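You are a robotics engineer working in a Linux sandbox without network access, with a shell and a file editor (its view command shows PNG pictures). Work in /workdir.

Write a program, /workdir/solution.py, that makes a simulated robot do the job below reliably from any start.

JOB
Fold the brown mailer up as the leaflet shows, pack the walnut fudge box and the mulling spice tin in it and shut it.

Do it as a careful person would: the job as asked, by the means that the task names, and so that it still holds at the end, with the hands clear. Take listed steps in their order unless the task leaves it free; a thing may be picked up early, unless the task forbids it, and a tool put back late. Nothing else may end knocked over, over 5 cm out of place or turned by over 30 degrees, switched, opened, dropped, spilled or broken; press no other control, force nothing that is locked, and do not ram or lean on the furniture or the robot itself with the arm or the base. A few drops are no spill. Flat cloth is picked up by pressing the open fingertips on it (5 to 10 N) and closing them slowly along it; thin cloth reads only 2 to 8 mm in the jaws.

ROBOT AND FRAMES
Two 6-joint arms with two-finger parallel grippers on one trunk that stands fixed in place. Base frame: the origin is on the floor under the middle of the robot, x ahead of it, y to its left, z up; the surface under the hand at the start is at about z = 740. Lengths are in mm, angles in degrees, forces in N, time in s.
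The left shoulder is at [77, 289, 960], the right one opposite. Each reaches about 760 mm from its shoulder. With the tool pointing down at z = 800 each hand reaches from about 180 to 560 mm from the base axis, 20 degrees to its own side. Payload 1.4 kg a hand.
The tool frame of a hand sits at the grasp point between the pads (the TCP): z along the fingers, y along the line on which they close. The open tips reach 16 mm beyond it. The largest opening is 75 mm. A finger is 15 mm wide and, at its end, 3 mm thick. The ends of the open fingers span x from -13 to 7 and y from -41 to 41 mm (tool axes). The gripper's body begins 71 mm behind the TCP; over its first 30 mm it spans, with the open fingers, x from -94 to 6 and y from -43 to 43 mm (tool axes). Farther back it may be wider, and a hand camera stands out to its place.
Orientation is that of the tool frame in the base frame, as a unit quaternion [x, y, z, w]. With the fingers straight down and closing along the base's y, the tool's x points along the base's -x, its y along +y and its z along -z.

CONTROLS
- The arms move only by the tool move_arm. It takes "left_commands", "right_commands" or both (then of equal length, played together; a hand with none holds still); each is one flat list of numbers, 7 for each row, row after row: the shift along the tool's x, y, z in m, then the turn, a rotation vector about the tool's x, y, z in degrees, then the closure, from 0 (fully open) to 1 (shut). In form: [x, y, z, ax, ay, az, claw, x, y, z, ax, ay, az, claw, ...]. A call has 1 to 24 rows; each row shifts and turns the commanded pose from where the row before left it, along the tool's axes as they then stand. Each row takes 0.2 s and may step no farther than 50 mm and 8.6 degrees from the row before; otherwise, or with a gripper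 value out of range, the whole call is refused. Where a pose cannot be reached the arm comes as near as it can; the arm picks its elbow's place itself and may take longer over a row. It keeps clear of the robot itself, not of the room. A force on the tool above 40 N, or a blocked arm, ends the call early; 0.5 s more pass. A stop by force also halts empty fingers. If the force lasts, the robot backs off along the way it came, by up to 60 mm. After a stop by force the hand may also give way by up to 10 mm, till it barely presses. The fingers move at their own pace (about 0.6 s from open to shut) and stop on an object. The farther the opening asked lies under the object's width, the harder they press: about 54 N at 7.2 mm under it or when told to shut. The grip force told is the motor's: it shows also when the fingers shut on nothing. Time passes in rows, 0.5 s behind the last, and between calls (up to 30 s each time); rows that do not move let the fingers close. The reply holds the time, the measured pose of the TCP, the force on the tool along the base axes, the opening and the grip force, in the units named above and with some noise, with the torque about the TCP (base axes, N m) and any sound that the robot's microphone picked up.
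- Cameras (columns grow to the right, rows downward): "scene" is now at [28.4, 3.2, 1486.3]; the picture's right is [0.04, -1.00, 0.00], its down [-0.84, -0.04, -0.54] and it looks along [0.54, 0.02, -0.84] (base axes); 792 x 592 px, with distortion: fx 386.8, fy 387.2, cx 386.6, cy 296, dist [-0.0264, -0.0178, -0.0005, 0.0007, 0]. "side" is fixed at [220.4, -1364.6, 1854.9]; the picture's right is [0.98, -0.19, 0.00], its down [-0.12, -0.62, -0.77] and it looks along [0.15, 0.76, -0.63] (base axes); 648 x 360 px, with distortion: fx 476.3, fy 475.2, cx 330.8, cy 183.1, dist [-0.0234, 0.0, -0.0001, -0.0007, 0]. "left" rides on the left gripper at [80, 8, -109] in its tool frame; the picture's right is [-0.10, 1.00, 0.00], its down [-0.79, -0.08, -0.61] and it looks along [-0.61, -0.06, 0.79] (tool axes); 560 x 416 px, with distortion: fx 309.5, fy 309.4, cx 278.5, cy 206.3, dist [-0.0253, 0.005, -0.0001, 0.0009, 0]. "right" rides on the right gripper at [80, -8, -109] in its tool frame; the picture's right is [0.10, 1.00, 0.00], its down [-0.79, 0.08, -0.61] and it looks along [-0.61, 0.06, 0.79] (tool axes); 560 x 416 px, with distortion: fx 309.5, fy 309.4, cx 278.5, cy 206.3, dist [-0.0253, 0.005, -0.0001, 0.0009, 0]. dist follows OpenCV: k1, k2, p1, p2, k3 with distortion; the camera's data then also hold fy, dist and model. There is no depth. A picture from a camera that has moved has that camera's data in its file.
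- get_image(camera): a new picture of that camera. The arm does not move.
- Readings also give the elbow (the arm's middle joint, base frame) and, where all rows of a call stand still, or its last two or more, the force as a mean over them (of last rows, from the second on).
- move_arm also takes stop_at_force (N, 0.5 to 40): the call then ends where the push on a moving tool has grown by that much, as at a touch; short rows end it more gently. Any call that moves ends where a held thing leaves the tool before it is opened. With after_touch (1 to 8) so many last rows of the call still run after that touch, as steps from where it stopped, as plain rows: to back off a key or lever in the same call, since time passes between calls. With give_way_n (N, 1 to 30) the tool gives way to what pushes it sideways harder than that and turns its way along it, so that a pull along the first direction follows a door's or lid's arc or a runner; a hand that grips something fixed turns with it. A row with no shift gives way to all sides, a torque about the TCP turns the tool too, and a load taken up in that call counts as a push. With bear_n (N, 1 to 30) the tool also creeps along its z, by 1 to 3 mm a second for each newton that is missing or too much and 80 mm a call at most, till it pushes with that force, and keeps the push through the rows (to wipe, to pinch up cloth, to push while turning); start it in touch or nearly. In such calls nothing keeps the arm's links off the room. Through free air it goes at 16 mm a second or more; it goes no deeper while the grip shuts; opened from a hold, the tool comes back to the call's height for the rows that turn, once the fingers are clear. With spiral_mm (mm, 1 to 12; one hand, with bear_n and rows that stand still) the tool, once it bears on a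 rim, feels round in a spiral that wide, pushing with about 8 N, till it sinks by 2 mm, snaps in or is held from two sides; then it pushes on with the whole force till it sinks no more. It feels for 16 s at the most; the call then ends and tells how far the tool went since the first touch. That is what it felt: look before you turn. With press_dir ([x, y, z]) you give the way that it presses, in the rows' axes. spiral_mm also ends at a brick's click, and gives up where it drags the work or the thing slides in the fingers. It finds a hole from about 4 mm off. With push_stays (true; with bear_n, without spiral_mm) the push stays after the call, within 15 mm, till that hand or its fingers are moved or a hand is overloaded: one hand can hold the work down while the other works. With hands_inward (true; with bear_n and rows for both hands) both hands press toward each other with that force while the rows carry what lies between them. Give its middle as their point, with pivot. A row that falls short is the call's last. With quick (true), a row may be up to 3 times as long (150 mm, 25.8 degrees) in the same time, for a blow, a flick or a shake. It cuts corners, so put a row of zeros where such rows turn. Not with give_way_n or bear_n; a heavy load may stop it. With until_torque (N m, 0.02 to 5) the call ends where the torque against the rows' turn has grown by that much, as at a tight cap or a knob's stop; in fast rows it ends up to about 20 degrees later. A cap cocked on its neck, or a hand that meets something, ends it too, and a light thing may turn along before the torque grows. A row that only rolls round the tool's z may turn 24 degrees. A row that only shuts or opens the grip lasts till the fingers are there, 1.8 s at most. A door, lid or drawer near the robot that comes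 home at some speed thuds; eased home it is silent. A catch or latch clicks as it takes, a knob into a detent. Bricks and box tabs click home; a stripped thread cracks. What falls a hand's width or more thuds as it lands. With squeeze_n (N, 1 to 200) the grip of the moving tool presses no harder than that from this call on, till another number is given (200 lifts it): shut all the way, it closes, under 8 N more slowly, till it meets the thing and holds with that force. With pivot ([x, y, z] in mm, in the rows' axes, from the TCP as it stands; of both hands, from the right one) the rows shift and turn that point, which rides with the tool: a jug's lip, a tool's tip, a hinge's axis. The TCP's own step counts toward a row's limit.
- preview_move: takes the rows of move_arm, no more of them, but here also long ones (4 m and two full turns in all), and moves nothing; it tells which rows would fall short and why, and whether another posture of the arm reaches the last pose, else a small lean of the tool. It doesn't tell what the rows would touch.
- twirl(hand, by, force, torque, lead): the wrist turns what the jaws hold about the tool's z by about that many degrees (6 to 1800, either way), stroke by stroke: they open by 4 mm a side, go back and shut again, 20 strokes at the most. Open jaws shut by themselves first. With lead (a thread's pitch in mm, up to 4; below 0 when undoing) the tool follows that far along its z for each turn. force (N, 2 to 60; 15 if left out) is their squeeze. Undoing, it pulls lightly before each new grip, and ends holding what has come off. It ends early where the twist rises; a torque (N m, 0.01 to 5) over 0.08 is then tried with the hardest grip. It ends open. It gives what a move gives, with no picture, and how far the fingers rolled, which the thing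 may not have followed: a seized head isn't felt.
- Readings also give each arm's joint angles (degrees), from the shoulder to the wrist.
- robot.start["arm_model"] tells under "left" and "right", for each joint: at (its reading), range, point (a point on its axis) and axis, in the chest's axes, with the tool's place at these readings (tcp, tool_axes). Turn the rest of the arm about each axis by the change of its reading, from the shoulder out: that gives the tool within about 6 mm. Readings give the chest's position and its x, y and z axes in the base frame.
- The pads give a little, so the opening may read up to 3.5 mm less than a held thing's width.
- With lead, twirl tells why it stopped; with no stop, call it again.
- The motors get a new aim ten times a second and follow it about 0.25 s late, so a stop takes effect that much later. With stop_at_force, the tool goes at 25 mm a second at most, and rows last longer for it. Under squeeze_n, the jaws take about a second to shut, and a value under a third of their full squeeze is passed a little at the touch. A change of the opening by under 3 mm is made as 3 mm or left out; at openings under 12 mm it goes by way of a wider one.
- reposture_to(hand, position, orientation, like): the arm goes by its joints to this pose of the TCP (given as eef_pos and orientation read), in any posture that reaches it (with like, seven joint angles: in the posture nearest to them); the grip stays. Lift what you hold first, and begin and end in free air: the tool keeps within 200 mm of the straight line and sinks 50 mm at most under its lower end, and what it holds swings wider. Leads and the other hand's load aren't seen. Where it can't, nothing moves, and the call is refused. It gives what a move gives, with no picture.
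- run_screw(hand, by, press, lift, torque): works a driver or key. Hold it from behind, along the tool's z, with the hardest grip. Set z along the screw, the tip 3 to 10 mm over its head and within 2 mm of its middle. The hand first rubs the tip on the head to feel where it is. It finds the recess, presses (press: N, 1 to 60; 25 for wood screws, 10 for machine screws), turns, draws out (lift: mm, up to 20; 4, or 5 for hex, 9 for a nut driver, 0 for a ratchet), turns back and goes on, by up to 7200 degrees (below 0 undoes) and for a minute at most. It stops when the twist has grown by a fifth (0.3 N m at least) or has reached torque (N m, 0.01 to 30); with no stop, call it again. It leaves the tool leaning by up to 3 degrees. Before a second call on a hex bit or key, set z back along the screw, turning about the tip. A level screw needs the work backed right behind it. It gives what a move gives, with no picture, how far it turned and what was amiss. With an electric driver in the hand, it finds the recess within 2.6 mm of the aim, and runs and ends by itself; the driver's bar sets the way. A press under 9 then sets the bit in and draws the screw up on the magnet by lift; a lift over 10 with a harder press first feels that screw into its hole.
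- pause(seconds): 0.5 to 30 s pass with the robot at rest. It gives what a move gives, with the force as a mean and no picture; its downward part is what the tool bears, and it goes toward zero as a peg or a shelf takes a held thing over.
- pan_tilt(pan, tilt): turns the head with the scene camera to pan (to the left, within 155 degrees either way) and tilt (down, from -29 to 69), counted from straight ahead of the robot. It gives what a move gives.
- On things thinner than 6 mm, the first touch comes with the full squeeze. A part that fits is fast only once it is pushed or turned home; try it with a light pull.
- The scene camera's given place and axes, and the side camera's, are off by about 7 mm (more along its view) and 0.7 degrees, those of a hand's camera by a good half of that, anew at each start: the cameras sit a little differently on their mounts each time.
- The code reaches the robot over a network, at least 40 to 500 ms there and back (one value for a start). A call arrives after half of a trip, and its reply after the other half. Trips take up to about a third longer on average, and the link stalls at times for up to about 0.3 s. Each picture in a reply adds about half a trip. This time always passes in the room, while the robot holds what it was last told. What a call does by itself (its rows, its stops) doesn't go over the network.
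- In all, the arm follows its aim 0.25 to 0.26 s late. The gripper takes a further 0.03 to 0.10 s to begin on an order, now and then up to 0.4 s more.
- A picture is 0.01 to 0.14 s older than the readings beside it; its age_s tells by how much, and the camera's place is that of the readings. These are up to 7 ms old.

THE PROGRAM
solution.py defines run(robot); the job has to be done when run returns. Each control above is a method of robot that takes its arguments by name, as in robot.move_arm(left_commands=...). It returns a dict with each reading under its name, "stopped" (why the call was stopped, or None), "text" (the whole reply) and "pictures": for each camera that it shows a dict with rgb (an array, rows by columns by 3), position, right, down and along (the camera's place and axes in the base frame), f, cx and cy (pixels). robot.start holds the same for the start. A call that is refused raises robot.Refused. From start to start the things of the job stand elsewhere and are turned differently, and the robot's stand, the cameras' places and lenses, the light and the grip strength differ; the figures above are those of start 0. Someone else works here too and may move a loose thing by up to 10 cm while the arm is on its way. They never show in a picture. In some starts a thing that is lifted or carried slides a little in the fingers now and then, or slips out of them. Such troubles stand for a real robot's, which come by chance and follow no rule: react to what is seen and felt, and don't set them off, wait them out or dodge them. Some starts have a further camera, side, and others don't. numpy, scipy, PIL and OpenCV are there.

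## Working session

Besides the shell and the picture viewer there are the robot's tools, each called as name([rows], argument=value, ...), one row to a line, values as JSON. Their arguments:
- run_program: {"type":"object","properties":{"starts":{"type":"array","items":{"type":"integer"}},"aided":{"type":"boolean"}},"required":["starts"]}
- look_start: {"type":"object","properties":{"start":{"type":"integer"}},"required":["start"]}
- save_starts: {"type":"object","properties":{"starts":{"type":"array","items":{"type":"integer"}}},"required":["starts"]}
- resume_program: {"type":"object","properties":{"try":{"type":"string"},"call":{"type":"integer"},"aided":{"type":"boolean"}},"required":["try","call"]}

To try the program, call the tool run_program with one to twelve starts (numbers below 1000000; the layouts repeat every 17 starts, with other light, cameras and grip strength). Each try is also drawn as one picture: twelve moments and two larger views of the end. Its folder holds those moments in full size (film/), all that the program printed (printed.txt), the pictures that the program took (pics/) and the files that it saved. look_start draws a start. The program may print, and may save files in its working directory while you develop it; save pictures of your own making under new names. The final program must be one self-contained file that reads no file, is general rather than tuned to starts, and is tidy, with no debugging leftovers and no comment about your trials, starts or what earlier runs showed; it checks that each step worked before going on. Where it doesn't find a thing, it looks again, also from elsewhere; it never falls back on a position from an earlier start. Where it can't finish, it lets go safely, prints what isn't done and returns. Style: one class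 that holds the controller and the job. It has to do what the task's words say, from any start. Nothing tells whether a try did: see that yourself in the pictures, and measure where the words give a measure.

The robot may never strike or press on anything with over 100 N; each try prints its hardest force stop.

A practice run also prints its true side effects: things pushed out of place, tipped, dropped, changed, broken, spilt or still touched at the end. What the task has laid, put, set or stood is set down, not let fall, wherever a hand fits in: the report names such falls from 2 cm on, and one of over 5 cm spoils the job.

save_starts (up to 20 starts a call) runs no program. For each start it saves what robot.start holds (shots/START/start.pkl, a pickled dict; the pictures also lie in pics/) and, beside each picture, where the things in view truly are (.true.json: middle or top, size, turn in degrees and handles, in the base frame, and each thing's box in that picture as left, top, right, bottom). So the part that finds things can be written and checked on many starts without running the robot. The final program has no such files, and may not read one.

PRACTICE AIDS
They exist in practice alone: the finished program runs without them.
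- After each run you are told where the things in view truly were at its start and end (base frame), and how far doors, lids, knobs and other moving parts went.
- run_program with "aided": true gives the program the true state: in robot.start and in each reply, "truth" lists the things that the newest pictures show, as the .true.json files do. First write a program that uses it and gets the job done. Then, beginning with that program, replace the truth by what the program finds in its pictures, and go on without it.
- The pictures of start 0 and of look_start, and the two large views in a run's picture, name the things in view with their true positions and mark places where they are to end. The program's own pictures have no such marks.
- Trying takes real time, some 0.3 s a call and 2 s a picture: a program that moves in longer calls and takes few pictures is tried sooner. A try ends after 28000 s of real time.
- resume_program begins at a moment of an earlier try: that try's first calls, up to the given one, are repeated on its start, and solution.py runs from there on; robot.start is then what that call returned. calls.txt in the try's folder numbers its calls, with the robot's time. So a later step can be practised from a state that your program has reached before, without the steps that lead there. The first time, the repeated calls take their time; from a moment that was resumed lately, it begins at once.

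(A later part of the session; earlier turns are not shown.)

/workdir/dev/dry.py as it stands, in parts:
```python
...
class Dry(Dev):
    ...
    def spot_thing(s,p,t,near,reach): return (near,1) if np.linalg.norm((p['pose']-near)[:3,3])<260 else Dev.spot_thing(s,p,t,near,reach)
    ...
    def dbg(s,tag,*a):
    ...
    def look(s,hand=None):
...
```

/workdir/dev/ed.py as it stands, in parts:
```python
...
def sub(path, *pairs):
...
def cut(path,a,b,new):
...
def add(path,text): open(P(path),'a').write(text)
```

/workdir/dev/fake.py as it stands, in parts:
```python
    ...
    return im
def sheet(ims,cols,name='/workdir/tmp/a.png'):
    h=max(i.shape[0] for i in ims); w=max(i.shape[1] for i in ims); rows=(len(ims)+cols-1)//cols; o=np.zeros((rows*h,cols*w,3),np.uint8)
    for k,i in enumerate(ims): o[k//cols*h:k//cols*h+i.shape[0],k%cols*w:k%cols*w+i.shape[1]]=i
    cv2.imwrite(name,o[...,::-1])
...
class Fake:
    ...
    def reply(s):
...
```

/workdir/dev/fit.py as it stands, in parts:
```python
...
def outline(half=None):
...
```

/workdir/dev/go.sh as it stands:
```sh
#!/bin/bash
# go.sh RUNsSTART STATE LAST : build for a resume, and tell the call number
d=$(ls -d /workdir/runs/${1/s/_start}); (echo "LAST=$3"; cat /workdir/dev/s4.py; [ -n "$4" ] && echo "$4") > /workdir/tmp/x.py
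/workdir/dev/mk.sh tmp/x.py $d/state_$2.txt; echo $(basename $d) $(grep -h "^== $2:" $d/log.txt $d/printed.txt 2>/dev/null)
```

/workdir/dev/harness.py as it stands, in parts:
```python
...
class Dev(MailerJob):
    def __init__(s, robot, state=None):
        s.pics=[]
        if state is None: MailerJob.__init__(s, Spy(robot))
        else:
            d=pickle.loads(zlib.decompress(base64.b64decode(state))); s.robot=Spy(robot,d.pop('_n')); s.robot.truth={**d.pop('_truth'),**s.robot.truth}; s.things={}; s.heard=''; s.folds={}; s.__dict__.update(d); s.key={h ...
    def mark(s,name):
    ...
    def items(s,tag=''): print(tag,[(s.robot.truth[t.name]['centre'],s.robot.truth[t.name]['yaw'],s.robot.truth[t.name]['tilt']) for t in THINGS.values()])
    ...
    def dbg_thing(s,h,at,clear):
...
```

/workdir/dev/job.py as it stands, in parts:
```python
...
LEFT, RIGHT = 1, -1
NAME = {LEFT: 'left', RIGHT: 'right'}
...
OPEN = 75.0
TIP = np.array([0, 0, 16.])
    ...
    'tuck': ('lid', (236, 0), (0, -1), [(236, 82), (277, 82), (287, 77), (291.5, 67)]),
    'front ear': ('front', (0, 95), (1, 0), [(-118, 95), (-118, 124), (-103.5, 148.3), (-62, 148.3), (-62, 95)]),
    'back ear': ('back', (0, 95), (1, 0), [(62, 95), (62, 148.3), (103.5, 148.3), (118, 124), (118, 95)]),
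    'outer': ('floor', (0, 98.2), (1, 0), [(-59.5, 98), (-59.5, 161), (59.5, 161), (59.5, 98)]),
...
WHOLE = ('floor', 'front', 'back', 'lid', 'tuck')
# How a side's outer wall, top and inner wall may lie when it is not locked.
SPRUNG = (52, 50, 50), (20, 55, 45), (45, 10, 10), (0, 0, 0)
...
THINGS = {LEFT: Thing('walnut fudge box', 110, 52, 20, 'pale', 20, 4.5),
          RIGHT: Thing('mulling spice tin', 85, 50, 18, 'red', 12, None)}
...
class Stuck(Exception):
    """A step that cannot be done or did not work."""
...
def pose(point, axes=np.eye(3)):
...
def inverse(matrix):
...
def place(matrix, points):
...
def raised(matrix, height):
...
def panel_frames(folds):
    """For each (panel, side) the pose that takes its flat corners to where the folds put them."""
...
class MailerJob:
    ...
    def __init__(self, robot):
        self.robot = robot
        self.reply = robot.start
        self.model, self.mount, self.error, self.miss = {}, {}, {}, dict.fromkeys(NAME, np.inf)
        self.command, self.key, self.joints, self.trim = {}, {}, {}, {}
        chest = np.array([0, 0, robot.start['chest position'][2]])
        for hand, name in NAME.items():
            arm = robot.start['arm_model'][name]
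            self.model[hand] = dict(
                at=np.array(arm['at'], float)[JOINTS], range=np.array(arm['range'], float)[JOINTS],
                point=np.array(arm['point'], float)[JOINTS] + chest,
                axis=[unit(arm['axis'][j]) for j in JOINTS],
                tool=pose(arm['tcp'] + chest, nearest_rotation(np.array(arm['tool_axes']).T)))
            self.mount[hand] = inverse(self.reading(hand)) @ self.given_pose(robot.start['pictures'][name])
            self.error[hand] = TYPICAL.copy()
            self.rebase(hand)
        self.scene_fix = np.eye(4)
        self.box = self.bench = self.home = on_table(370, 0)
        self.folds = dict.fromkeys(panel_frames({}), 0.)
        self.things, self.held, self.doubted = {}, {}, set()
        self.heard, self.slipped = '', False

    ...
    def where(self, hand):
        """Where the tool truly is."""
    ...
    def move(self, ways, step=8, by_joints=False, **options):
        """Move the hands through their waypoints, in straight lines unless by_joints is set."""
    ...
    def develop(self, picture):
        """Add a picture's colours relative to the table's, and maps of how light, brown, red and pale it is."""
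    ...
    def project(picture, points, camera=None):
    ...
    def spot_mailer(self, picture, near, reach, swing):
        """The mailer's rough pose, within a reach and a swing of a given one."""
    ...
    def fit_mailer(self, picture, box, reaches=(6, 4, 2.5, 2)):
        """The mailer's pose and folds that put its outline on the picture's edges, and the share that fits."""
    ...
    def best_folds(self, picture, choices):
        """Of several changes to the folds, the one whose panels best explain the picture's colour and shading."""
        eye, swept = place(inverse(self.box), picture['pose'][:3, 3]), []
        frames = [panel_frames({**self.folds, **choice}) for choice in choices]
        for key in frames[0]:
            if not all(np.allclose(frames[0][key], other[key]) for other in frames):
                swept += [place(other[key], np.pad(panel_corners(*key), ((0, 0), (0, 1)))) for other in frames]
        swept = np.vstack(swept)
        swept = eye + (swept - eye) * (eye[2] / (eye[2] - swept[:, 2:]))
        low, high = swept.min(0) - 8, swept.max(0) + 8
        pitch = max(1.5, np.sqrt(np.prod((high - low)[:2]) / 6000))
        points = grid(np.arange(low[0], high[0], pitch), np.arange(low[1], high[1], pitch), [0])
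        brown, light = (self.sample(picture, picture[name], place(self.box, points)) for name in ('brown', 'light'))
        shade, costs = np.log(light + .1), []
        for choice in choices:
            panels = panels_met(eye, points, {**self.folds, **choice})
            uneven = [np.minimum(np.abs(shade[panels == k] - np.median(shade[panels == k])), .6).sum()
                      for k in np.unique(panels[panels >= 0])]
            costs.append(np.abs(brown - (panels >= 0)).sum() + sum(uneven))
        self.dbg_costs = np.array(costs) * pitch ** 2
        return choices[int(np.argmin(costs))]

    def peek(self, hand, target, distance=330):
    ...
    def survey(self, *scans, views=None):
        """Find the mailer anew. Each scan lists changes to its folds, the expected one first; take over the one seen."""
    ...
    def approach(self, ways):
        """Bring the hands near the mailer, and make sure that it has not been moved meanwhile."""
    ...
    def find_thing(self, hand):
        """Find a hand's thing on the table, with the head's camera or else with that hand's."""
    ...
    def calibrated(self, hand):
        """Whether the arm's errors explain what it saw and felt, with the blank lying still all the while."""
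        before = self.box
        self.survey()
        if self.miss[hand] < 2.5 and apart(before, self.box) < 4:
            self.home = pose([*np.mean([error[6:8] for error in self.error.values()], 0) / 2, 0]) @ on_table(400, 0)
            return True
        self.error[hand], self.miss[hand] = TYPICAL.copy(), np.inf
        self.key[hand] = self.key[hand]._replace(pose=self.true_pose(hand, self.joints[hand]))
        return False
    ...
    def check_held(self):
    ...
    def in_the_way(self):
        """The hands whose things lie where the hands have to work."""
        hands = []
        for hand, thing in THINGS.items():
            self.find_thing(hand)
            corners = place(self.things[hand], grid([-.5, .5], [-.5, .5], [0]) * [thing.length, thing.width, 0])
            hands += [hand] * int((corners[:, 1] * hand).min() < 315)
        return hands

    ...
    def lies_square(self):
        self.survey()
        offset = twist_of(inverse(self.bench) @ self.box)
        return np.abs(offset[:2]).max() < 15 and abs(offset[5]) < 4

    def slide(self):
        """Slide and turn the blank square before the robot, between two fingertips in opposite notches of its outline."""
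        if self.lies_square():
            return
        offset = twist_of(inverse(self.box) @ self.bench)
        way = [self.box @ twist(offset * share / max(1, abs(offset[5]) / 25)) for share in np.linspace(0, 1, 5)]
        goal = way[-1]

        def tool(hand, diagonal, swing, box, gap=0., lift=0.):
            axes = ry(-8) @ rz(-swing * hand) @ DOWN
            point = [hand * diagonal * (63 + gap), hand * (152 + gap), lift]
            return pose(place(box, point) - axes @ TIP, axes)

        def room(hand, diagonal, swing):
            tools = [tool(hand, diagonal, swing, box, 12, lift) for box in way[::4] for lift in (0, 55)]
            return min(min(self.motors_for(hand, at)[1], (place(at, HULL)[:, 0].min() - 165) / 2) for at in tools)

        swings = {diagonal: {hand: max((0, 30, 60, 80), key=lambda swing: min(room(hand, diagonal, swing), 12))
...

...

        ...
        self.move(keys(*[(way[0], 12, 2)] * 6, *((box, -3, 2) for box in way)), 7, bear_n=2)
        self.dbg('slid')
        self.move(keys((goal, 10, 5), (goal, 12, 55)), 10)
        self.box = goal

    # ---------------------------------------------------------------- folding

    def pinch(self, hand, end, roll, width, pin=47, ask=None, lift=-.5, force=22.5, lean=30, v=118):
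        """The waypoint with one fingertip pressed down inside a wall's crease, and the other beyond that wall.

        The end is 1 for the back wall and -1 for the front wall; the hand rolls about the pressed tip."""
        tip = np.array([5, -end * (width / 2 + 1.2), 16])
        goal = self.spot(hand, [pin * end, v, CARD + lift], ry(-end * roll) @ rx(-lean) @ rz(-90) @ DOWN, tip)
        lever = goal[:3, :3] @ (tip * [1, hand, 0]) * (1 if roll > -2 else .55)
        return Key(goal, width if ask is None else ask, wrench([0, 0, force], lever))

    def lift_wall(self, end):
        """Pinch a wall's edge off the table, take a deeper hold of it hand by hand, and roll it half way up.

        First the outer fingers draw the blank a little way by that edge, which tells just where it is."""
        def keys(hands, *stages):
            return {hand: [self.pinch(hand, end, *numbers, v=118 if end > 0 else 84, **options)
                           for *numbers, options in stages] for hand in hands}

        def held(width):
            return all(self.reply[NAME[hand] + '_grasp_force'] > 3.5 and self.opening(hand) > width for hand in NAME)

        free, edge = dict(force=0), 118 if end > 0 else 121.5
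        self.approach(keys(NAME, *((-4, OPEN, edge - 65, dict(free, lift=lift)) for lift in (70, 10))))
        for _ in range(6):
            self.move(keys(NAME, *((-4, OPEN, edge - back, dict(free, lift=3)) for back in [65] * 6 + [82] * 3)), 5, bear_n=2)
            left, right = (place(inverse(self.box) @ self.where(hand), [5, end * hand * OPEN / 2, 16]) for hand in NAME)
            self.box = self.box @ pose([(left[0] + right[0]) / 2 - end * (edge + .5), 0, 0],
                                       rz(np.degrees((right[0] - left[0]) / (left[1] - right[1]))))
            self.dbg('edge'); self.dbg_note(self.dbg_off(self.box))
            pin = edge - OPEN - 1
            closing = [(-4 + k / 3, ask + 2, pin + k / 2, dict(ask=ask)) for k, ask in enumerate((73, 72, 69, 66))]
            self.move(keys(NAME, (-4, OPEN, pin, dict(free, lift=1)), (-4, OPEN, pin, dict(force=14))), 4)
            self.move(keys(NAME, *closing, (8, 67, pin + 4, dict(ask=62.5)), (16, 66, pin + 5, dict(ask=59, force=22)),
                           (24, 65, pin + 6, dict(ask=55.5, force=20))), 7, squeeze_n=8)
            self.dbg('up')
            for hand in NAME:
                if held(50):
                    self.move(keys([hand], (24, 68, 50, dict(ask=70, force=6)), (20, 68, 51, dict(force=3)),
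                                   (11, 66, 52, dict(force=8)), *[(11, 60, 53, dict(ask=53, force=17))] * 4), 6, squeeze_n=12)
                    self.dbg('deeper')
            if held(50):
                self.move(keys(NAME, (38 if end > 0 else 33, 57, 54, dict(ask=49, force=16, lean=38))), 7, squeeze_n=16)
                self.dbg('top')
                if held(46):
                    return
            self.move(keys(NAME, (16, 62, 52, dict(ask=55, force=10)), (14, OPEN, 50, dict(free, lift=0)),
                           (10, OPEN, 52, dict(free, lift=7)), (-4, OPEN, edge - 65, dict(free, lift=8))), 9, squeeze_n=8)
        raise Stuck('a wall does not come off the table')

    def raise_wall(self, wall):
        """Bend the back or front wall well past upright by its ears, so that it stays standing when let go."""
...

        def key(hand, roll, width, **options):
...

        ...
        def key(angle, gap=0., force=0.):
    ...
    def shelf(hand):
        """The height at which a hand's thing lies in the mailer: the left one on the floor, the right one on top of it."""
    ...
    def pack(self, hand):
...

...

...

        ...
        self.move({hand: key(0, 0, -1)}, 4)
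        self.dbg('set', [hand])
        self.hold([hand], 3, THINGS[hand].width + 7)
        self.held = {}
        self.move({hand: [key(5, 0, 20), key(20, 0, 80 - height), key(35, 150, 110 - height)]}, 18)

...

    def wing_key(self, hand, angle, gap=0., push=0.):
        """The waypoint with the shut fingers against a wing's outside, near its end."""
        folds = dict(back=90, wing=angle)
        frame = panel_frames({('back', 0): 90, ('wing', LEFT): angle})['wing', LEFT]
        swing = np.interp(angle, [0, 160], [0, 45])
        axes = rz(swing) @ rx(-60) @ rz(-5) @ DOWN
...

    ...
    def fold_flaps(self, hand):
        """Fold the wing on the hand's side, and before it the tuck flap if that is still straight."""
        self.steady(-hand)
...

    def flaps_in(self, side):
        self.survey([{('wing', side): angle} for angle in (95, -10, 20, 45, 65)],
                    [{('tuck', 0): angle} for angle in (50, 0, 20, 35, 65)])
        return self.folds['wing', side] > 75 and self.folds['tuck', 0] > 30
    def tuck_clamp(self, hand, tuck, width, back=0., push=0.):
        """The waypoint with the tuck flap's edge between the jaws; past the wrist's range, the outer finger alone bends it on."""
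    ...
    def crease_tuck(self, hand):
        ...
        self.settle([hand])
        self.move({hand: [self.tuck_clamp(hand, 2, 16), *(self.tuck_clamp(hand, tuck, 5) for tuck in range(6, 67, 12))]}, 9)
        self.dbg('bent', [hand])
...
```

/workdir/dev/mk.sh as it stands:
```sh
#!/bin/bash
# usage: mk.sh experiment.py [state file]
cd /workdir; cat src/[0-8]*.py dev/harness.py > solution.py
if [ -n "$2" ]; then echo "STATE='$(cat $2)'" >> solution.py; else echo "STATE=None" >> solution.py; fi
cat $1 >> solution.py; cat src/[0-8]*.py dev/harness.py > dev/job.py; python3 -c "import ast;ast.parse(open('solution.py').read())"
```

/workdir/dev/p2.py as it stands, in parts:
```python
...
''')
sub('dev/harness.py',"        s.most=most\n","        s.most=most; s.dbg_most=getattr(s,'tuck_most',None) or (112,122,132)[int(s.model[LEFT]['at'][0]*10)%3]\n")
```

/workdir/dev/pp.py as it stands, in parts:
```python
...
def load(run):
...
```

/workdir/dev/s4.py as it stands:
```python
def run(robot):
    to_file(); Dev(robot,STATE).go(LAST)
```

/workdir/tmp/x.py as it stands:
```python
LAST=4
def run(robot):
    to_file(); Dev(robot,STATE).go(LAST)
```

```bash
cd /workdir
for s in 1 2 3 5 6 7 10 13; do echo "=== $s"; python3 dev/lg.py 064s$s 4 4 'slid|survey|square:' | cut -c1-150 | head -9; done
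```

```text
=== 1
95 true  survey 0.93 off[0.1 0.1 0.3]
99 slid box[377,25,2,0] | l[-68,156,0.4] F[0,2,5] w0 g41 r[62,-154,1.2] F[2,4,4] w0 g16
102 true box[376,22,2,0] survey 0.93 off[-0.3  1.   0.4]
=== 2
96 true  survey 0.89 off[-0.1  0.  -0.2]
100 slid box[396,11,-6,0] | l[58,148,-0.2] F[6,1,5] w0 g42 r[-65,-163,1.5] F[0,5,2] w0 g1
103 true box[386,8,-1,0] survey 0.79 off[ 0.1  0.1 -0.3]
=== 3
111 true  survey 0.91 off[0.  0.  0.2]
115 slid box[383,-10,7,0] | l[61,151,1.1] F[1,5,4] w0 g0 r[-75,-151,-0.2] F[6,-3,6] w0 g18
118 true box[379,-10,5,0] survey 0.79 off[-0.  -0.3  0.1]
119 true  survey 0.79 off[ 0.1 -0.3  0.1]
122 slid box[377,-9,5,0] | l[62,150,0.8] F[1,4,5] w0 g0 r[-73,-151,-0] F[3,-1,7] w0 g18
125 true box[373,-11,4,0] survey 0.79 off[ 0.7  0.1 -0.4]
=== 5
96 true  survey 0.92 off[0.  0.  0.4]
100 slid box[385,-18,-4,0] | l[-76,152,1.4] F[3,-2,6] w0 g18 r[61,-148,0.2] F[0,-6,5] w0 g17
103 true box[381,-11,-3,0] survey 0.77 off[ 1.1 -0.2  0.1]
=== 6
132 true  survey 0.93 off[ 0.1 -0.3 -0.4]
135 slid box[410,6,5,0] | l[59,151,0.7] F[5,3,5] w0 g0 r[-83,-150,0] F[7,-3,6] w0 g16
138 true box[401,8,5,0] survey 0.90 off[ 0.2 -0.2 -0.7]
139 true  survey 0.90 off[ 0.2 -0.2 -0.7]
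142 slid box[400,4,5,0] | l[62,151,0.8] F[1,1,1] w0 g0 r[-82,-151,0] F[4,-4,6] w0 g16
145 true box[396,5,5,0] survey 0.86 off[ 0.5 -0.  -0.8]
146 true  survey 0.86 off[ 0.4 -0.1 -0.7]
149 slid  | l[68,153,1.1] F[5,1,5] w0 g0 r[-83,-155,-0] F[3,-6,8] w0 g16
152 true  survey 0.86 off[ 0.5 -0.1 -0.8]
=== 7
109 true  survey 0.94 off[ 0.  -0.   0.5]
113 slid box[395,26,6,0] | l[60,150,0] F[-1,6,4] w0 g41 r[-73,-151,-0.1] F[5,0,6] w0 g0
116 true box[392,18,4,0] survey 0.93 off[0.8 1.3 0.4]
117 true  survey 0.93 off[0.8 1.3 0.4]
120 slid  | l[61,150,0.3] F[0,4,6] w0 g40 r[-72,-151,-0.2] F[3,-1,8] w0 g0
123 true box[388,15,2,0] survey 0.93 off[0.3 0.6 0.4]
=== 10
95 true  survey 0.82 off[ 0.1  0.  -0.3]
99 slid box[366,32,9,0] | l[61,150,0.3] F[-2,4,3] w0 g44 r[-71,-152,1.1] F[1,0,5] w0 g0
102 true box[366,30,9,0] survey 0.93 off[-0.   0.7 -0.5]
103 true  survey 0.92 off[ 0.   0.6 -0.5]
106 slid box[375,13,2,0] | l[64,149,0.4] F[-1,4,2] w0 g44 r[-72,-151,1] F[-2,-2,4] w0 g0
109 true  survey 0.91 off[-0.3  0.9 -0.6]
=== 13
120 true  survey 0.80 off[ 0.3  0.  -0.1]
123 slid box[367,-7,-2,0] | l[-65,160,2] F[-2,3,0] w0 g0 r[64,-149,0.6] F[-2,-2,2] w0 g12
126 true box[362,1,-1,0] survey 0.93 off[-0.2 -0.  -0.7]
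```

```bash
cd /workdir; grep -h "^== 3:" runs/064_start6/log.txt; python3 dev/lg.py 064s6 1 4 | cut -c1-170 | head -40; grep -n "bear_n" runs/064_start6/calls.txt | head -3 | cut -c1-300
```

```text
== 3: call 131 t=258.2 cpu=22
blank [426.   2.] [ 3.7  9.3  7.5  0.6 -0.2  0.2] off[ 0.   0.  -1.1]
## measure the left arm
   cal left sights 12 tips 2 touches 3 miss 1.7 [ 1.   0.5 -0.6 -2.3  1.4 -2.1 -9.1 -5.8 -0.7  0.2 -0.8]
39 true box[427,8,5,0] survey 0.92 off[ 0.  -0.1 -1.1]
== 1: call 40 t=86.1 cpu=9
## measure the right arm
   cal right sights 12 tips 2 touches 3 miss 2.1 [ -1.2   0.2   0.4  -2.7  -1.6  -4.6 -14.7   0.6  -1.9  -0.4  -1. ]
76 true box[428,6,5,0] survey 0.93 off[ 0.  -0.3 -0.4]
   cal right sights 12 tips 2 touches 3 miss 1.7 [ -1.1   0.5   0.3  -2.8  -1.8  -4.4 -13.3  -1.1  -0.7  -0.3  -1.1]
111 true  survey 0.93 off[ 0.  -0.3 -0.4]
== 2: call 112 t=229.2 cpu=20
## clear the way
   thing left [497. 298.] clear 0.94 off[ 2.8  6.1 -0.9] z750 tilt0
   thing right [ 450. -309.] clear 0.86 off[ 1.5 -2.8 -0.2] z749 tilt0
   thing left [494. 301.] clear 0.94 off[-0.1  3.   0.6] z750 tilt0
   thing right [ 451. -308.] clear 0.94 off[ 0.3 -2.  -0.2] z749 tilt0
   thing left [364. 382.] clear 0.93 off[-7.   2.   2.5] z750 tilt0
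   thing right [ 360. -381.] clear 0.92 off[ 1.9 -3.   1.8] z749 tilt0
== 3: call 131 t=258.2 cpu=22
## lay the blank square
132 true  survey 0.93 off[ 0.1 -0.3 -0.4]
135 slid box[410,6,5,0] | l[59,151,0.7] F[5,3,5] w0 g0 r[-83,-150,0] F[7,-3,6] w0 g16
138 true box[401,8,5,0] survey 0.90 off[ 0.2 -0.2 -0.7]
139 true  survey 0.90 off[ 0.2 -0.2 -0.7]
142 slid box[400,4,5,0] | l[62,151,0.8] F[1,1,1] w0 g0 r[-82,-151,0] F[4,-4,6] w0 g16
145 true box[396,5,5,0] survey 0.86 off[ 0.5 -0.  -0.8]
146 true  survey 0.86 off[ 0.4 -0.1 -0.7]
149 slid  | l[68,153,1.1] F[5,1,5] w0 g0 r[-83,-155,-0] F[3,-6,8] w0 g16
152 true  survey 0.86 off[ 0.5 -0.1 -0.8]
GAVE UP
LOG 1:1 2:2 3:1 t 303.3
```

```bash
cd /workdir; cat dev/pp.py; ls dev; cat dev/ed.py
```

```text
import pickle,glob,sys,numpy as np
def load(run):
    out=[]
    for d in sorted(glob.glob(f'/workdir/runs/{run}*')):
        try: P=pickle.load(open(d+'/pics.pkl','rb'))
        except Exception as e: continue
        for i,p in enumerate(P): p['id']=f"{d.split('/')[-1][:3]}s{d.split('start')[-1]}:{i}"; out.append(p)
    return out
if __name__=='__main__':
    for r in sys.argv[1:]:
        for p in load(r):
            if p['hand']: continue
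            T=p['truth']; ab=lambda n:''.join(w[0] for w in n.split()) if ' ' in n else n
            print(p['id'],p['n'],T['brown mailer']['centre'][:2],T['brown mailer']['yaw'],' '.join(f"{ab(n)}={t['now']:.0f}" for n,t in sorted(T.items()) if 'now' in t and n in p['seen'] and abs(t['now'])>=2))
a1.py
a2.py
a3.py
a4.py
a5.py
a6.py
a7.py
a8.py
a9.py
dry.py
e10.py
e11.py
e12.py
e13.py
e14.py
e15.py
e16.py
e17.py
e18.py
e19.py
e2.py
e20.py
e21.py
e22.py
e23.py
e24.py
e25.py
e26.py
e27.py
e28.py
e29.py
e3.py
e30.py
e31.py
e32.py
e33.py
e4.py
e5.py
e6.py
e7.py
e8.py
e9.py
ed.py
fake.py
fit.py
full.py
geo.py
go.sh
harness.py
job.py
lg.py
lib.py
mk.sh
p2.py
p3.py
p4.py
p5.py
p6.py
p7.py
patch1.py
pp.py
s4.py
sheet.py
t1.py
t10.py
t11.py
t12.py
t13.py
t14.py
t15.py
t16.py
t17.py
t18.py
t2.py
t20.py
t3.py
t4.py
t5.py
t6.py
t7.py
t8.py
t9.py
v1.py
v2.py
v3.py
v4.py
v5.py
v6.py
v7.py
vis.py
x1.py
"""helpers for edits: sub(path, old, new, ...), cut(path, from, to, new), add(path, text); failures are reported, not fatal"""
import os; os.chdir('/workdir')
def P(p): return p if '/' in p else [f'src/{f}' for f in os.listdir('src') if f.startswith(p)][0]
def sub(path, *pairs):
    path=P(path); s=open(path).read()
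    for a,b in zip(pairs[::2],pairs[1::2]):
        if s.count(a)!=1: print('!! NO MATCH',s.count(a),path,repr(a[:90])); continue
        s=s.replace(a,b)
    open(path,'w').write(s)
def cut(path,a,b,new):
    path=P(path); s=open(path).read()
    try: i=s.index(a); k=s.index(b,i+1) if b else len(s)
    except ValueError: print('!! NO CUT',path,repr(a[:60]),b); return
    open(path,'w').write(s[:i]+new+s[k:])
def add(path,text): open(P(path),'a').write(text)
```

```bash
cd /workdir; cat > dev/w1.py <<'E'
"""evaluate the ear classifier on all stored scene pictures that have both walls up"""
import sys; sys.path.insert(0,'dev')
from job import *; import pp
class J(MailerJob):
    def __init__(s): pass
    def dbg_survey(s,*a): pass
j=J(); ims=[]
AB={'front':'front wall','back':'back wall'}
def true_folds(p):
    T=p['truth']; f=dict.fromkeys(panel_frames({}),0.)
    names={'front':'front wall','back':'back wall','lid':'lid','tuck':'tuck flap','front ear':'front ear','back ear':'back ear','outer':'outer wall','top':'wall top','inner':'inner wall','wing':'lid wing'}
    for (n,sd) in f:
        k=(NAME[sd]+' ' if sd else '')+names.get(n,'x')
        if k in T: f[n,sd]=T[k]['now']
    return f
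if __name__=='__main__':
  for p in pp.load('061')+pp.load('064'):
    if p['hand']: continue
    f=true_folds(p)
    if f['front',0]<70 or f['back',0]<50 or max(f['outer',1],f['outer',-1])>10: continue
    if not all(max(abs(t[0][2,3]-960),0)<15 for t in p['tools'].values()): continue
    j.develop(p); j.folds=dict(f); j.box=p['box']
    j.box=j.fit_mailer(p,j.spot_mailer(p,j.box,60,15))[0]
    out=[]
    for sd in 1,-1:
        for w in 'front ear','back ear':
            ch=[{(w,sd):a} for a in (88,0,25,50)]
            j.best_folds(p,ch); c=j.dbg_costs; out.append(f"{f[w,sd]:3.0f}:{(c[1:]-c[0]).round().astype(int).tolist()}".replace(' ','').ljust(22))
    print(p['id'].ljust(10),*out)
    if p['id'].startswith('064s10') and f['front ear',1]>80:
        c=j.project(p,place(j.box,[0,0,30])).astype(int); ims.append(cv2.resize(p['rgb'][c[1]-100:c[1]+60,c[0]-130:c[0]+130],None,fx=3,fy=3,interpolation=cv2.INTER_CUBIC))
  cv2.imwrite('tmp/a.png',ims[0][...,::-1])
E
python3 dev/w1.py | tail -50
```

```text
061s11:41  2:[-444,-20,-2]        6:[-2153,-2193,-1283]  -1:[-426,-22,6]        1:[-2373,-2094,-1219] 
061s11:44  86:[62,77,72]          90:[2903,2485,1611]    -1:[-461,-15,-1]       1:[-2416,-2200,-1372] 
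061s11:47  86:[52,71,66]          90:[2969,2548,1674]    87:[130,130,125]       88:[3350,2920,1937]   
061s14:44  2:[-402,-11,1]         9:[-2029,-2254,-1319]  -1:[-395,-28,-6]       1:[-2245,-2043,-1211] 
061s14:47  89:[7,18,14]           88:[2948,2541,1696]    -1:[-461,-21,-3]       1:[-2381,-2166,-1348] 
061s14:50  89:[-4,6,7]            88:[2922,2515,1665]    91:[96,98,95]          87:[3095,2648,1768]   
061s15:48  2:[-355,-21,-2]        3:[-2264,-2107,-1234]  -1:[-337,-26,0]        1:[-2178,-1941,-1142] 
061s15:51  87:[44,57,58]          88:[2950,2524,1670]    -1:[-394,-21,-3]       1:[-2384,-2203,-1385] 
061s15:54  87:[26,41,43]          88:[2998,2576,1709]    86:[123,125,121]       88:[3180,2754,1848]   
064s10:43  2:[-440,-16,-3]        8:[-2099,-2167,-1285]  -1:[-428,-13,4]        1:[-2327,-2070,-1195] 
064s10:46  90:[-17,3,1]           84:[2897,2495,1657]    -1:[-446,-8,4]         1:[-2431,-2261,-1388] 
064s10:49  94:[-45,-25,-25]       84:[2924,2482,1635]    -1:[-468,-12,0]        1:[-2398,-2226,-1382] 
064s10:52  95:[-40,-19,-18]       84:[2919,2475,1628]    -1:[-467,-16,2]        1:[-2372,-2225,-1389] 
064s13:49  2:[-340,-14,-1]        9:[-1981,-2204,-1286]  -1:[-346,-36,-2]       5:[-2088,-2055,-1194] 
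064s13:52  88:[8,28,31]           88:[2993,2562,1707]    -1:[-423,-34,-3]       5:[-2283,-2272,-1436] 
064s13:55  88:[12,27,30]          88:[2970,2557,1691]    89:[113,112,108]       85:[2967,2520,1595]   
064s5:41   -2:[-315,-16,-3]       0:[-2170,-1993,-1179]  -1:[-327,-28,-2]       3:[-2053,-2076,-1197] 
064s5:44   88:[20,34,29]          83:[2932,2518,1664]    -1:[-446,-17,-4]       3:[-2230,-2228,-1393] 
064s5:47   88:[12,22,17]          83:[2923,2519,1666]    88:[144,142,136]       83:[2866,2391,1513]   
```

View /workdir/tmp/a.png

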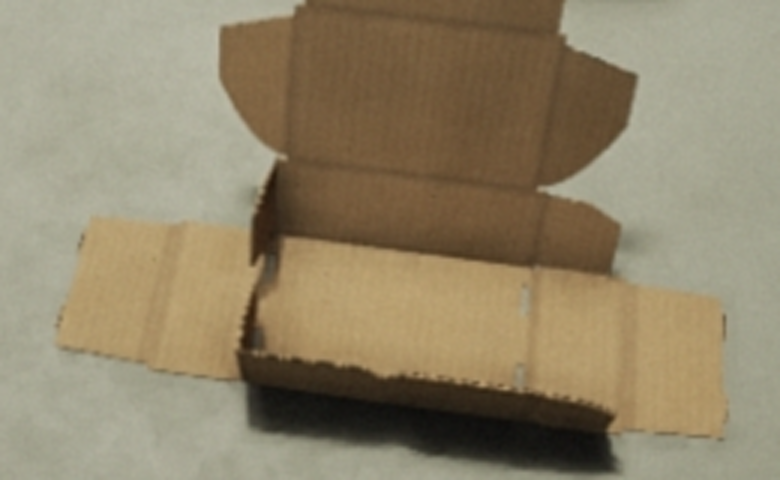

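```bash
cd /workdir; grep closing runs/065_start1/log.txt | head -4 | cut -c1-150; cat > dev/p8.py <<'E'
from ed import *
cut('5','    def lift_wall','    def raise_wall','''    def lift_wall(self, end):
        """Pinch a wall's edge off the table, take a deeper hold of it hand by hand, and roll it half way up.

        The jaws are never asked to shut so far that the inner fingertip could slide past the crease."""
        def keys(hands, *stages):
            return {hand: [self.pinch(hand, end, roll, width, pin + aim[hand] + on, v=116 if end > 0 else 84, **options)
                           for roll, width, on, options in stages] for hand in hands}

        def land(hands):
            self.move(keys(hands, (2, OPEN, 0, dict(free, lift=1)), (2, OPEN, 0, {})), 3)
            self.dbg('landed', hands)
            return {hand: end * place(inverse(self.box) @ self.where(hand), [5, -end * hand * (OPEN / 2 + 1.2), 16])[0] - pin
                    for hand in hands}

        def grip(hands, roll, ask):
            self.move(keys(hands, (roll, OPEN, 0, {}), (roll, OPEN, 0, {}), *[(roll, 69, -2, dict(ask=ask))] * 5), 4, squeeze_n=5)
            self.dbg('gripped', hands)

        def holders():
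            return [hand for hand in NAME if self.reply[NAME[hand] + '_grasp_force'] > 1.5]

        def loosen(hands, roll):
            self.move(keys(hands, (roll, 70, 1, dict(ask=OPEN, force=8)), (roll, OPEN, 0, dict(free, lift=0)),
                           (min(roll, 8), OPEN, 0, dict(free, lift=5)), (2, OPEN, 0, dict(free, lift=5))), 8, squeeze_n=20)

        edge, free, aim = 118 if end > 0 else 121.5, dict(force=0), dict.fromkeys(NAME, 0.)
        pin, shut = edge - 69.5, edge - 57.5
        self.approach(keys(NAME, *((2, OPEN, 0, dict(free, lift=lift)) for lift in (70, 10))))
        for shift, roll in (0, -3), (0, -3), (2.5, -4), (-2.5, -2.2), (4, -3), (-4, -4), (0, -5), (0, -1.5):
            off = land(NAME)
            if all(abs(off[hand] - shift) < 3.5 for hand in NAME):
                grip(NAME, roll, shut)
                self.move(keys(NAME, (4, 67, 1, dict(ask=shut)), (13, 65, 2, dict(ask=shut))), 5)
                self.dbg('up')
                for hand in sorted(NAME, key=lambda hand: hand in holders()):
                    if -hand in holders():
                        loosen([hand], 13)
                        land([hand])
                        grip([hand], 0, shut - 2)
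                if holders() == list(NAME):
                    self.move(keys(NAME, (18, 64, 3, dict(ask=shut - 3)),
                                   (38 if end > 0 else 33, 61, 4, dict(ask=shut - 5, force=17, lean=38))), 6, squeeze_n=9)
                    self.dbg('top')
                    if holders():
                        return
            loosen(NAME, 6)
            for hand in NAME:
                aim[hand] += shift - off[hand]
        raise Stuck('a wall does not come off the table')

''')
sub('5','force=22.5, lean=30','force=21, lean=30','(1 if roll > -2 else .55)','(1 if roll > -1 else .75)')
sub('4','''        self.dbg('slid')
''','''        self.dbg('slid')
        trails = {hand: (place(self.key[hand].pose, TIP) - place(self.where(hand), TIP)) * [1, 1, 0] for hand in NAME}
        self.move({hand: [self.key[hand]] * 2 + [pose(trail) @ self.key[hand].pose] * 3 for hand, trail in trails.items()},
                  6, bear_n=2)
        self.dbg('led')
''',"np.abs(offset[:2]).max() < 15 and abs(offset[5]) < 4","np.abs(offset[:2]).max() < 18 and abs(offset[5]) < 4.5",
'''between two fingertips in opposite notches of its outline."""''','''between two fingertips in opposite notches of its outline.

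        The tips trail their command as they rub on the table, so at the end they are led on by as much."""''')
sub('2','''        self.dbg_costs = np.array(costs) * pitch ** 2
''','''        self.dbg_costs = np.array(costs) * pitch ** 2
        costs[0] -= 100 / pitch ** 2
''','''best explain the picture's colour and shading."""''','''best explain the picture's colour and shading.

        Where the picture hardly tells them apart, the first one stands."""''')
sub('7','''        self.dbg('set', [hand])
''','''        self.dbg('set', [hand])
        self.check_held()
        self.stowed.add(hand)
''','''        self.find_thing(hand)
        half,''','''        self.stowed.discard(hand)
        self.find_thing(hand)
        half,''',
"*(self.tuck_clamp(hand, tuck, 5) for tuck in range(6, 67, 12))]}, 9)","*[self.tuck_clamp(hand, 4, 5)] * 2,\n                          *(self.tuck_clamp(hand, tuck, 5) for tuck in range(6, 67, 12))]}, 9, squeeze_n=200)",
'''        folds = dict(back=90, wing=angle)
        frame = panel_frames({('back', 0): 90, ('wing', LEFT): angle})['wing', LEFT]
''','''        folds = dict(back=90, lid=self.folds['lid', 0], wing=angle)
        frame = panel_frames({('back', 0): 90, ('lid', 0): folds['lid'], ('wing', LEFT): angle})['wing', LEFT]
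''',
'''                    [{('tuck', 0): angle} for angle in (50, 0, 20, 35, 65)])''','''                    [{('tuck', 0): angle} for angle in (50, 0, 20, 35, 65)], [{('lid', 0): angle} for angle in range(0, 31, 6)])''')
cut('7','''        self.survey()
        picture = self.look()
        at, inside''','    def wing_key','''        self.survey()
        at, clear = self.spot_thing(self.look(), THINGS[hand], raised(self.box, self.shelf(hand)), 45)
        self.dbg_thing(hand, at, clear)
        return hand in self.stowed and clear > .3

''')
sub('1',"self.things, self.held, self.doubted = {}, {}, set()","self.things, self.held, self.doubted, self.stowed = {}, {}, set(), set()")
sub('dev/harness.py',"s.things={}; s.heard=''","s.stowed=set(); s.things={}; s.heard=''")
E
cd dev; python3 p8.py; cd ..; dev/go.sh 064s1 4 6; timeout 500 python3 dev/dry.py 4 2>&1 | tail -5
```

```text
108 closing  | l[119,117,0.3]/[50,118,2.7] F[-1,0,23] w66 g8 r[51,-117,2.1]/[119,-116,-0.7] F[3,-3,24] w66 g3
115 closing  | l[117,119,-0.5]/[51,118,2.0] F[2,2,25] w64 g13 r[53,-117,2.1]/[119,-116,-0.7] F[2,-1,24] w63 g8
122 closing  | l[121,116,0.1]/[55,116,2.5] F[3,0,23] w64 g12 r[50,-117,1.7]/[118,-118,-0.4] F[3,1,24] w66 g5
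129 closing box[378, 22, 3, 0] | l[120,116,-1.0]/[51,117,1.5] F[3,0,24] w66 g4 r[47,-117,2.1]/[117,-118,-0.6] F[3,1,23] w67 g20
064_start1 == 4: call 103 t=195.5 cpu=18
4 | survey 0.99  | survey 0.99  | survey 0.99  | survey 0.99  | survey 0.99  back=65 | survey 0.96  front=87 | survey 0.97  front=92 back=64 feL=88 beL=88 | survey 0.97  back=66 feR=88 beR=88 | survey 0.96  front=89 back=89 outerR=90 | survey 0.97  outerL=90 | survey 0.97  | survey 0.97  | survey 0.97  | survey 0.94  tuck=50 wingL=95 | survey 0.89  wingR=95 | survey 0.94  lid=90 tuck=90 | survey 0.70  | LOG 1:1 2:1 3:1 4:1 5:1 6:1 7:1 8:1 9:1 10:1 11:1 12:1 13:1 14:1 15:1 16:1 t 580.8 | LOG  done 16 t 580.8 | sim | 581
```

```bash
cd /workdir; dev/go.sh 064s1 4 6
```

```text
064_start1 == 4: call 103 t=195.5 cpu=18
```

resume_program(try="064_start1", call=103, aided=true)

```text
start 1: the program ran to its end; ended at 560 s after 142 calls; force stops 3, the hardest at 48 N; side effects: none; picture: runs/066_start1/film.png
truly, at the start (base frame, mm): brown mailer middle [370.0, 121.0, 741.0], turned -83.0 degrees; walnut fudge box middle [399.0, 478.0, 750.0], turned -88.0 degrees; brown mailer inside top [374.0, 121.0, 743.0], turned -83.0 degrees; mulling spice tin middle [443.0, -190.0, 749.0], turned -102.0 degrees; brown mailer right front ear middle [297.0, -10.0, 741.0], turned to -0.0 degrees (shut 90.0, open 0.0); brown mailer left inner wall middle [345.0, 319.0, 741.0], turned to 0.0 degrees (shut 90.0, open 0.0); brown mailer left wall top middle [350.0, 285.0, 741.0], turned to 0.0 degrees (shut 90.0, open 0.0); brown mailer right wall top middle [391.0, -43.0, 741.0], turned to 0.0 degrees (shut 90.0, open 0.0); brown mailer right outer wall middle [387.0, -8.0, 741.0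], turned to -0.0 degrees (shut 90.0, open 0.0); brown mailer right inner wall middle [395.0, -77.0, 741.0], turned to 0.0 degrees (shut 90.0, open 0.0); brown mailer left outer wall middle [354.0, 250.0, 741.0], turned to -0.0 degrees (shut 90.0, open 0.0); brown mailer front wall middle [281.0, 110.0, 741.0], turned to 0.0 degrees (shut 90.0, open 0.0); brown mailer left back ear middle [444.0, 252.0, 741.0], turned to 0.0 degrees (shut 90.0, open 0.0); brown mailer left front ear middle [267.0, 230.0, 741.0], turned to -0.0 degrees (shut 90.0, open 0.0); brown mailer right back ear middle [474.0, 12.0, 741.0], turned to 0.0 degrees (shut 90.0, open 0.0); brown mailer left lid wing middle [535.0, 253.0, 741.0], turned to 0.0 degrees (shut 90.0, open 0.0)
truly, at the end (base frame, mm): brown mailer middle [384.0, 151.0, 742.0], turned -82.0 degrees; walnut fudge box middle [399.0, 478.0, 750.0], turned -88.0 degrees; brown mailer inside top [388.0, 152.0, 743.0], turned -82.0 degrees; mulling spice tin middle [357.0, -377.0, 749.0], turned 180.0 degrees; brown mailer left inner wall middle [357.0, 349.0, 742.0], turned to -0.1 degrees (shut 90.0, open 0.0); brown mailer left wall top middle [362.0, 315.0, 742.0], turned to 0.9 degrees (shut 90.0, open 0.0); brown mailer left lid wing middle [475.0, 275.0, 853.0], turned to -8.7 degrees (shut 90.0, open 0.0); brown mailer left front ear middle [281.0, 260.0, 750.0], turned to -1.0 degrees (shut 90.0, open 0.0); brown mailer left outer wall middle [367.0, 280.0, 741.0], turned to -0.0 degrees (shut 90.0, open 0.0); brown mailer left back ear middle [433.0, 280.0, 771.0], turned to 10.5 degrees (shut 90.0, open 0.0); brown mailer lid middle [487.0, 165.0, 853.0], turned to -0.5 degrees (shut 90.0, open 0.0); brown mailer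 tuck flap middle [518.0, 170.0, 933.0], turned to -0.0 degrees (shut 90.0, open 0.0); brown mailer front wall middle [296.0, 139.0, 751.0], turned to 17.1 degrees (shut 90.0, open 0.0); brown mailer back wall middle [454.0, 161.0, 771.0], turned to 68.6 degrees (shut 90.0, open 0.0); teal t-shirt middle [606.0, -429.0, 774.0], its own corners (two of the hem, then the upper outer ends) [[607.0, -498.0, 742.0], [607.0, -441.0, 741.0], [700.0, -401.0, 741.0], [525.0, -488.0, 745.0]], the middle of its top edge [612.0, -338.0, 741.0], 21% lying open
truly, parts that move: brown mailer right front ear turns from 90 (shut) to 0 (open) degrees: -0 at the start, -1 to 0.9 on the way, -0.5 at the end; brown mailer left inner wall turns from 90 (shut) to 0 (open) degrees: 0 at the start, -0.3 to 0 on the way, -0.1 at the end; brown mailer left wall top turns from 90 (shut) to 0 (open) degrees: 0 at the start, 0 to 8.5 on the way, 0.9 at the end; brown mailer right wall top turns from 90 (shut) to 0 (open) degrees: 0 at the start, 0 to 8 on the way, 1 at the end; brown mailer right outer wall turns from 90 (shut) to 0 (open) degrees: -0 at the start, -7.7 to 1.4 on the way, -0 at the end; brown mailer right inner wall turns from 90 (shut) to 0 (open) degrees: 0 at the start, 0 to 0.1 on the way, 0.1 at the end; brown mailer left outer wall turns from 90 (shut) to 0 (open) degrees: -0 at the start, -8.3 to 3.1 on the way, -0 at the end; brown mailer front wall turns from 90 (shut) to 0 (open) degrees: 0 at the start, 0 to 53.1 on the way, 17.1 at the end
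LOG 5:3 done 5 t 559.3
```

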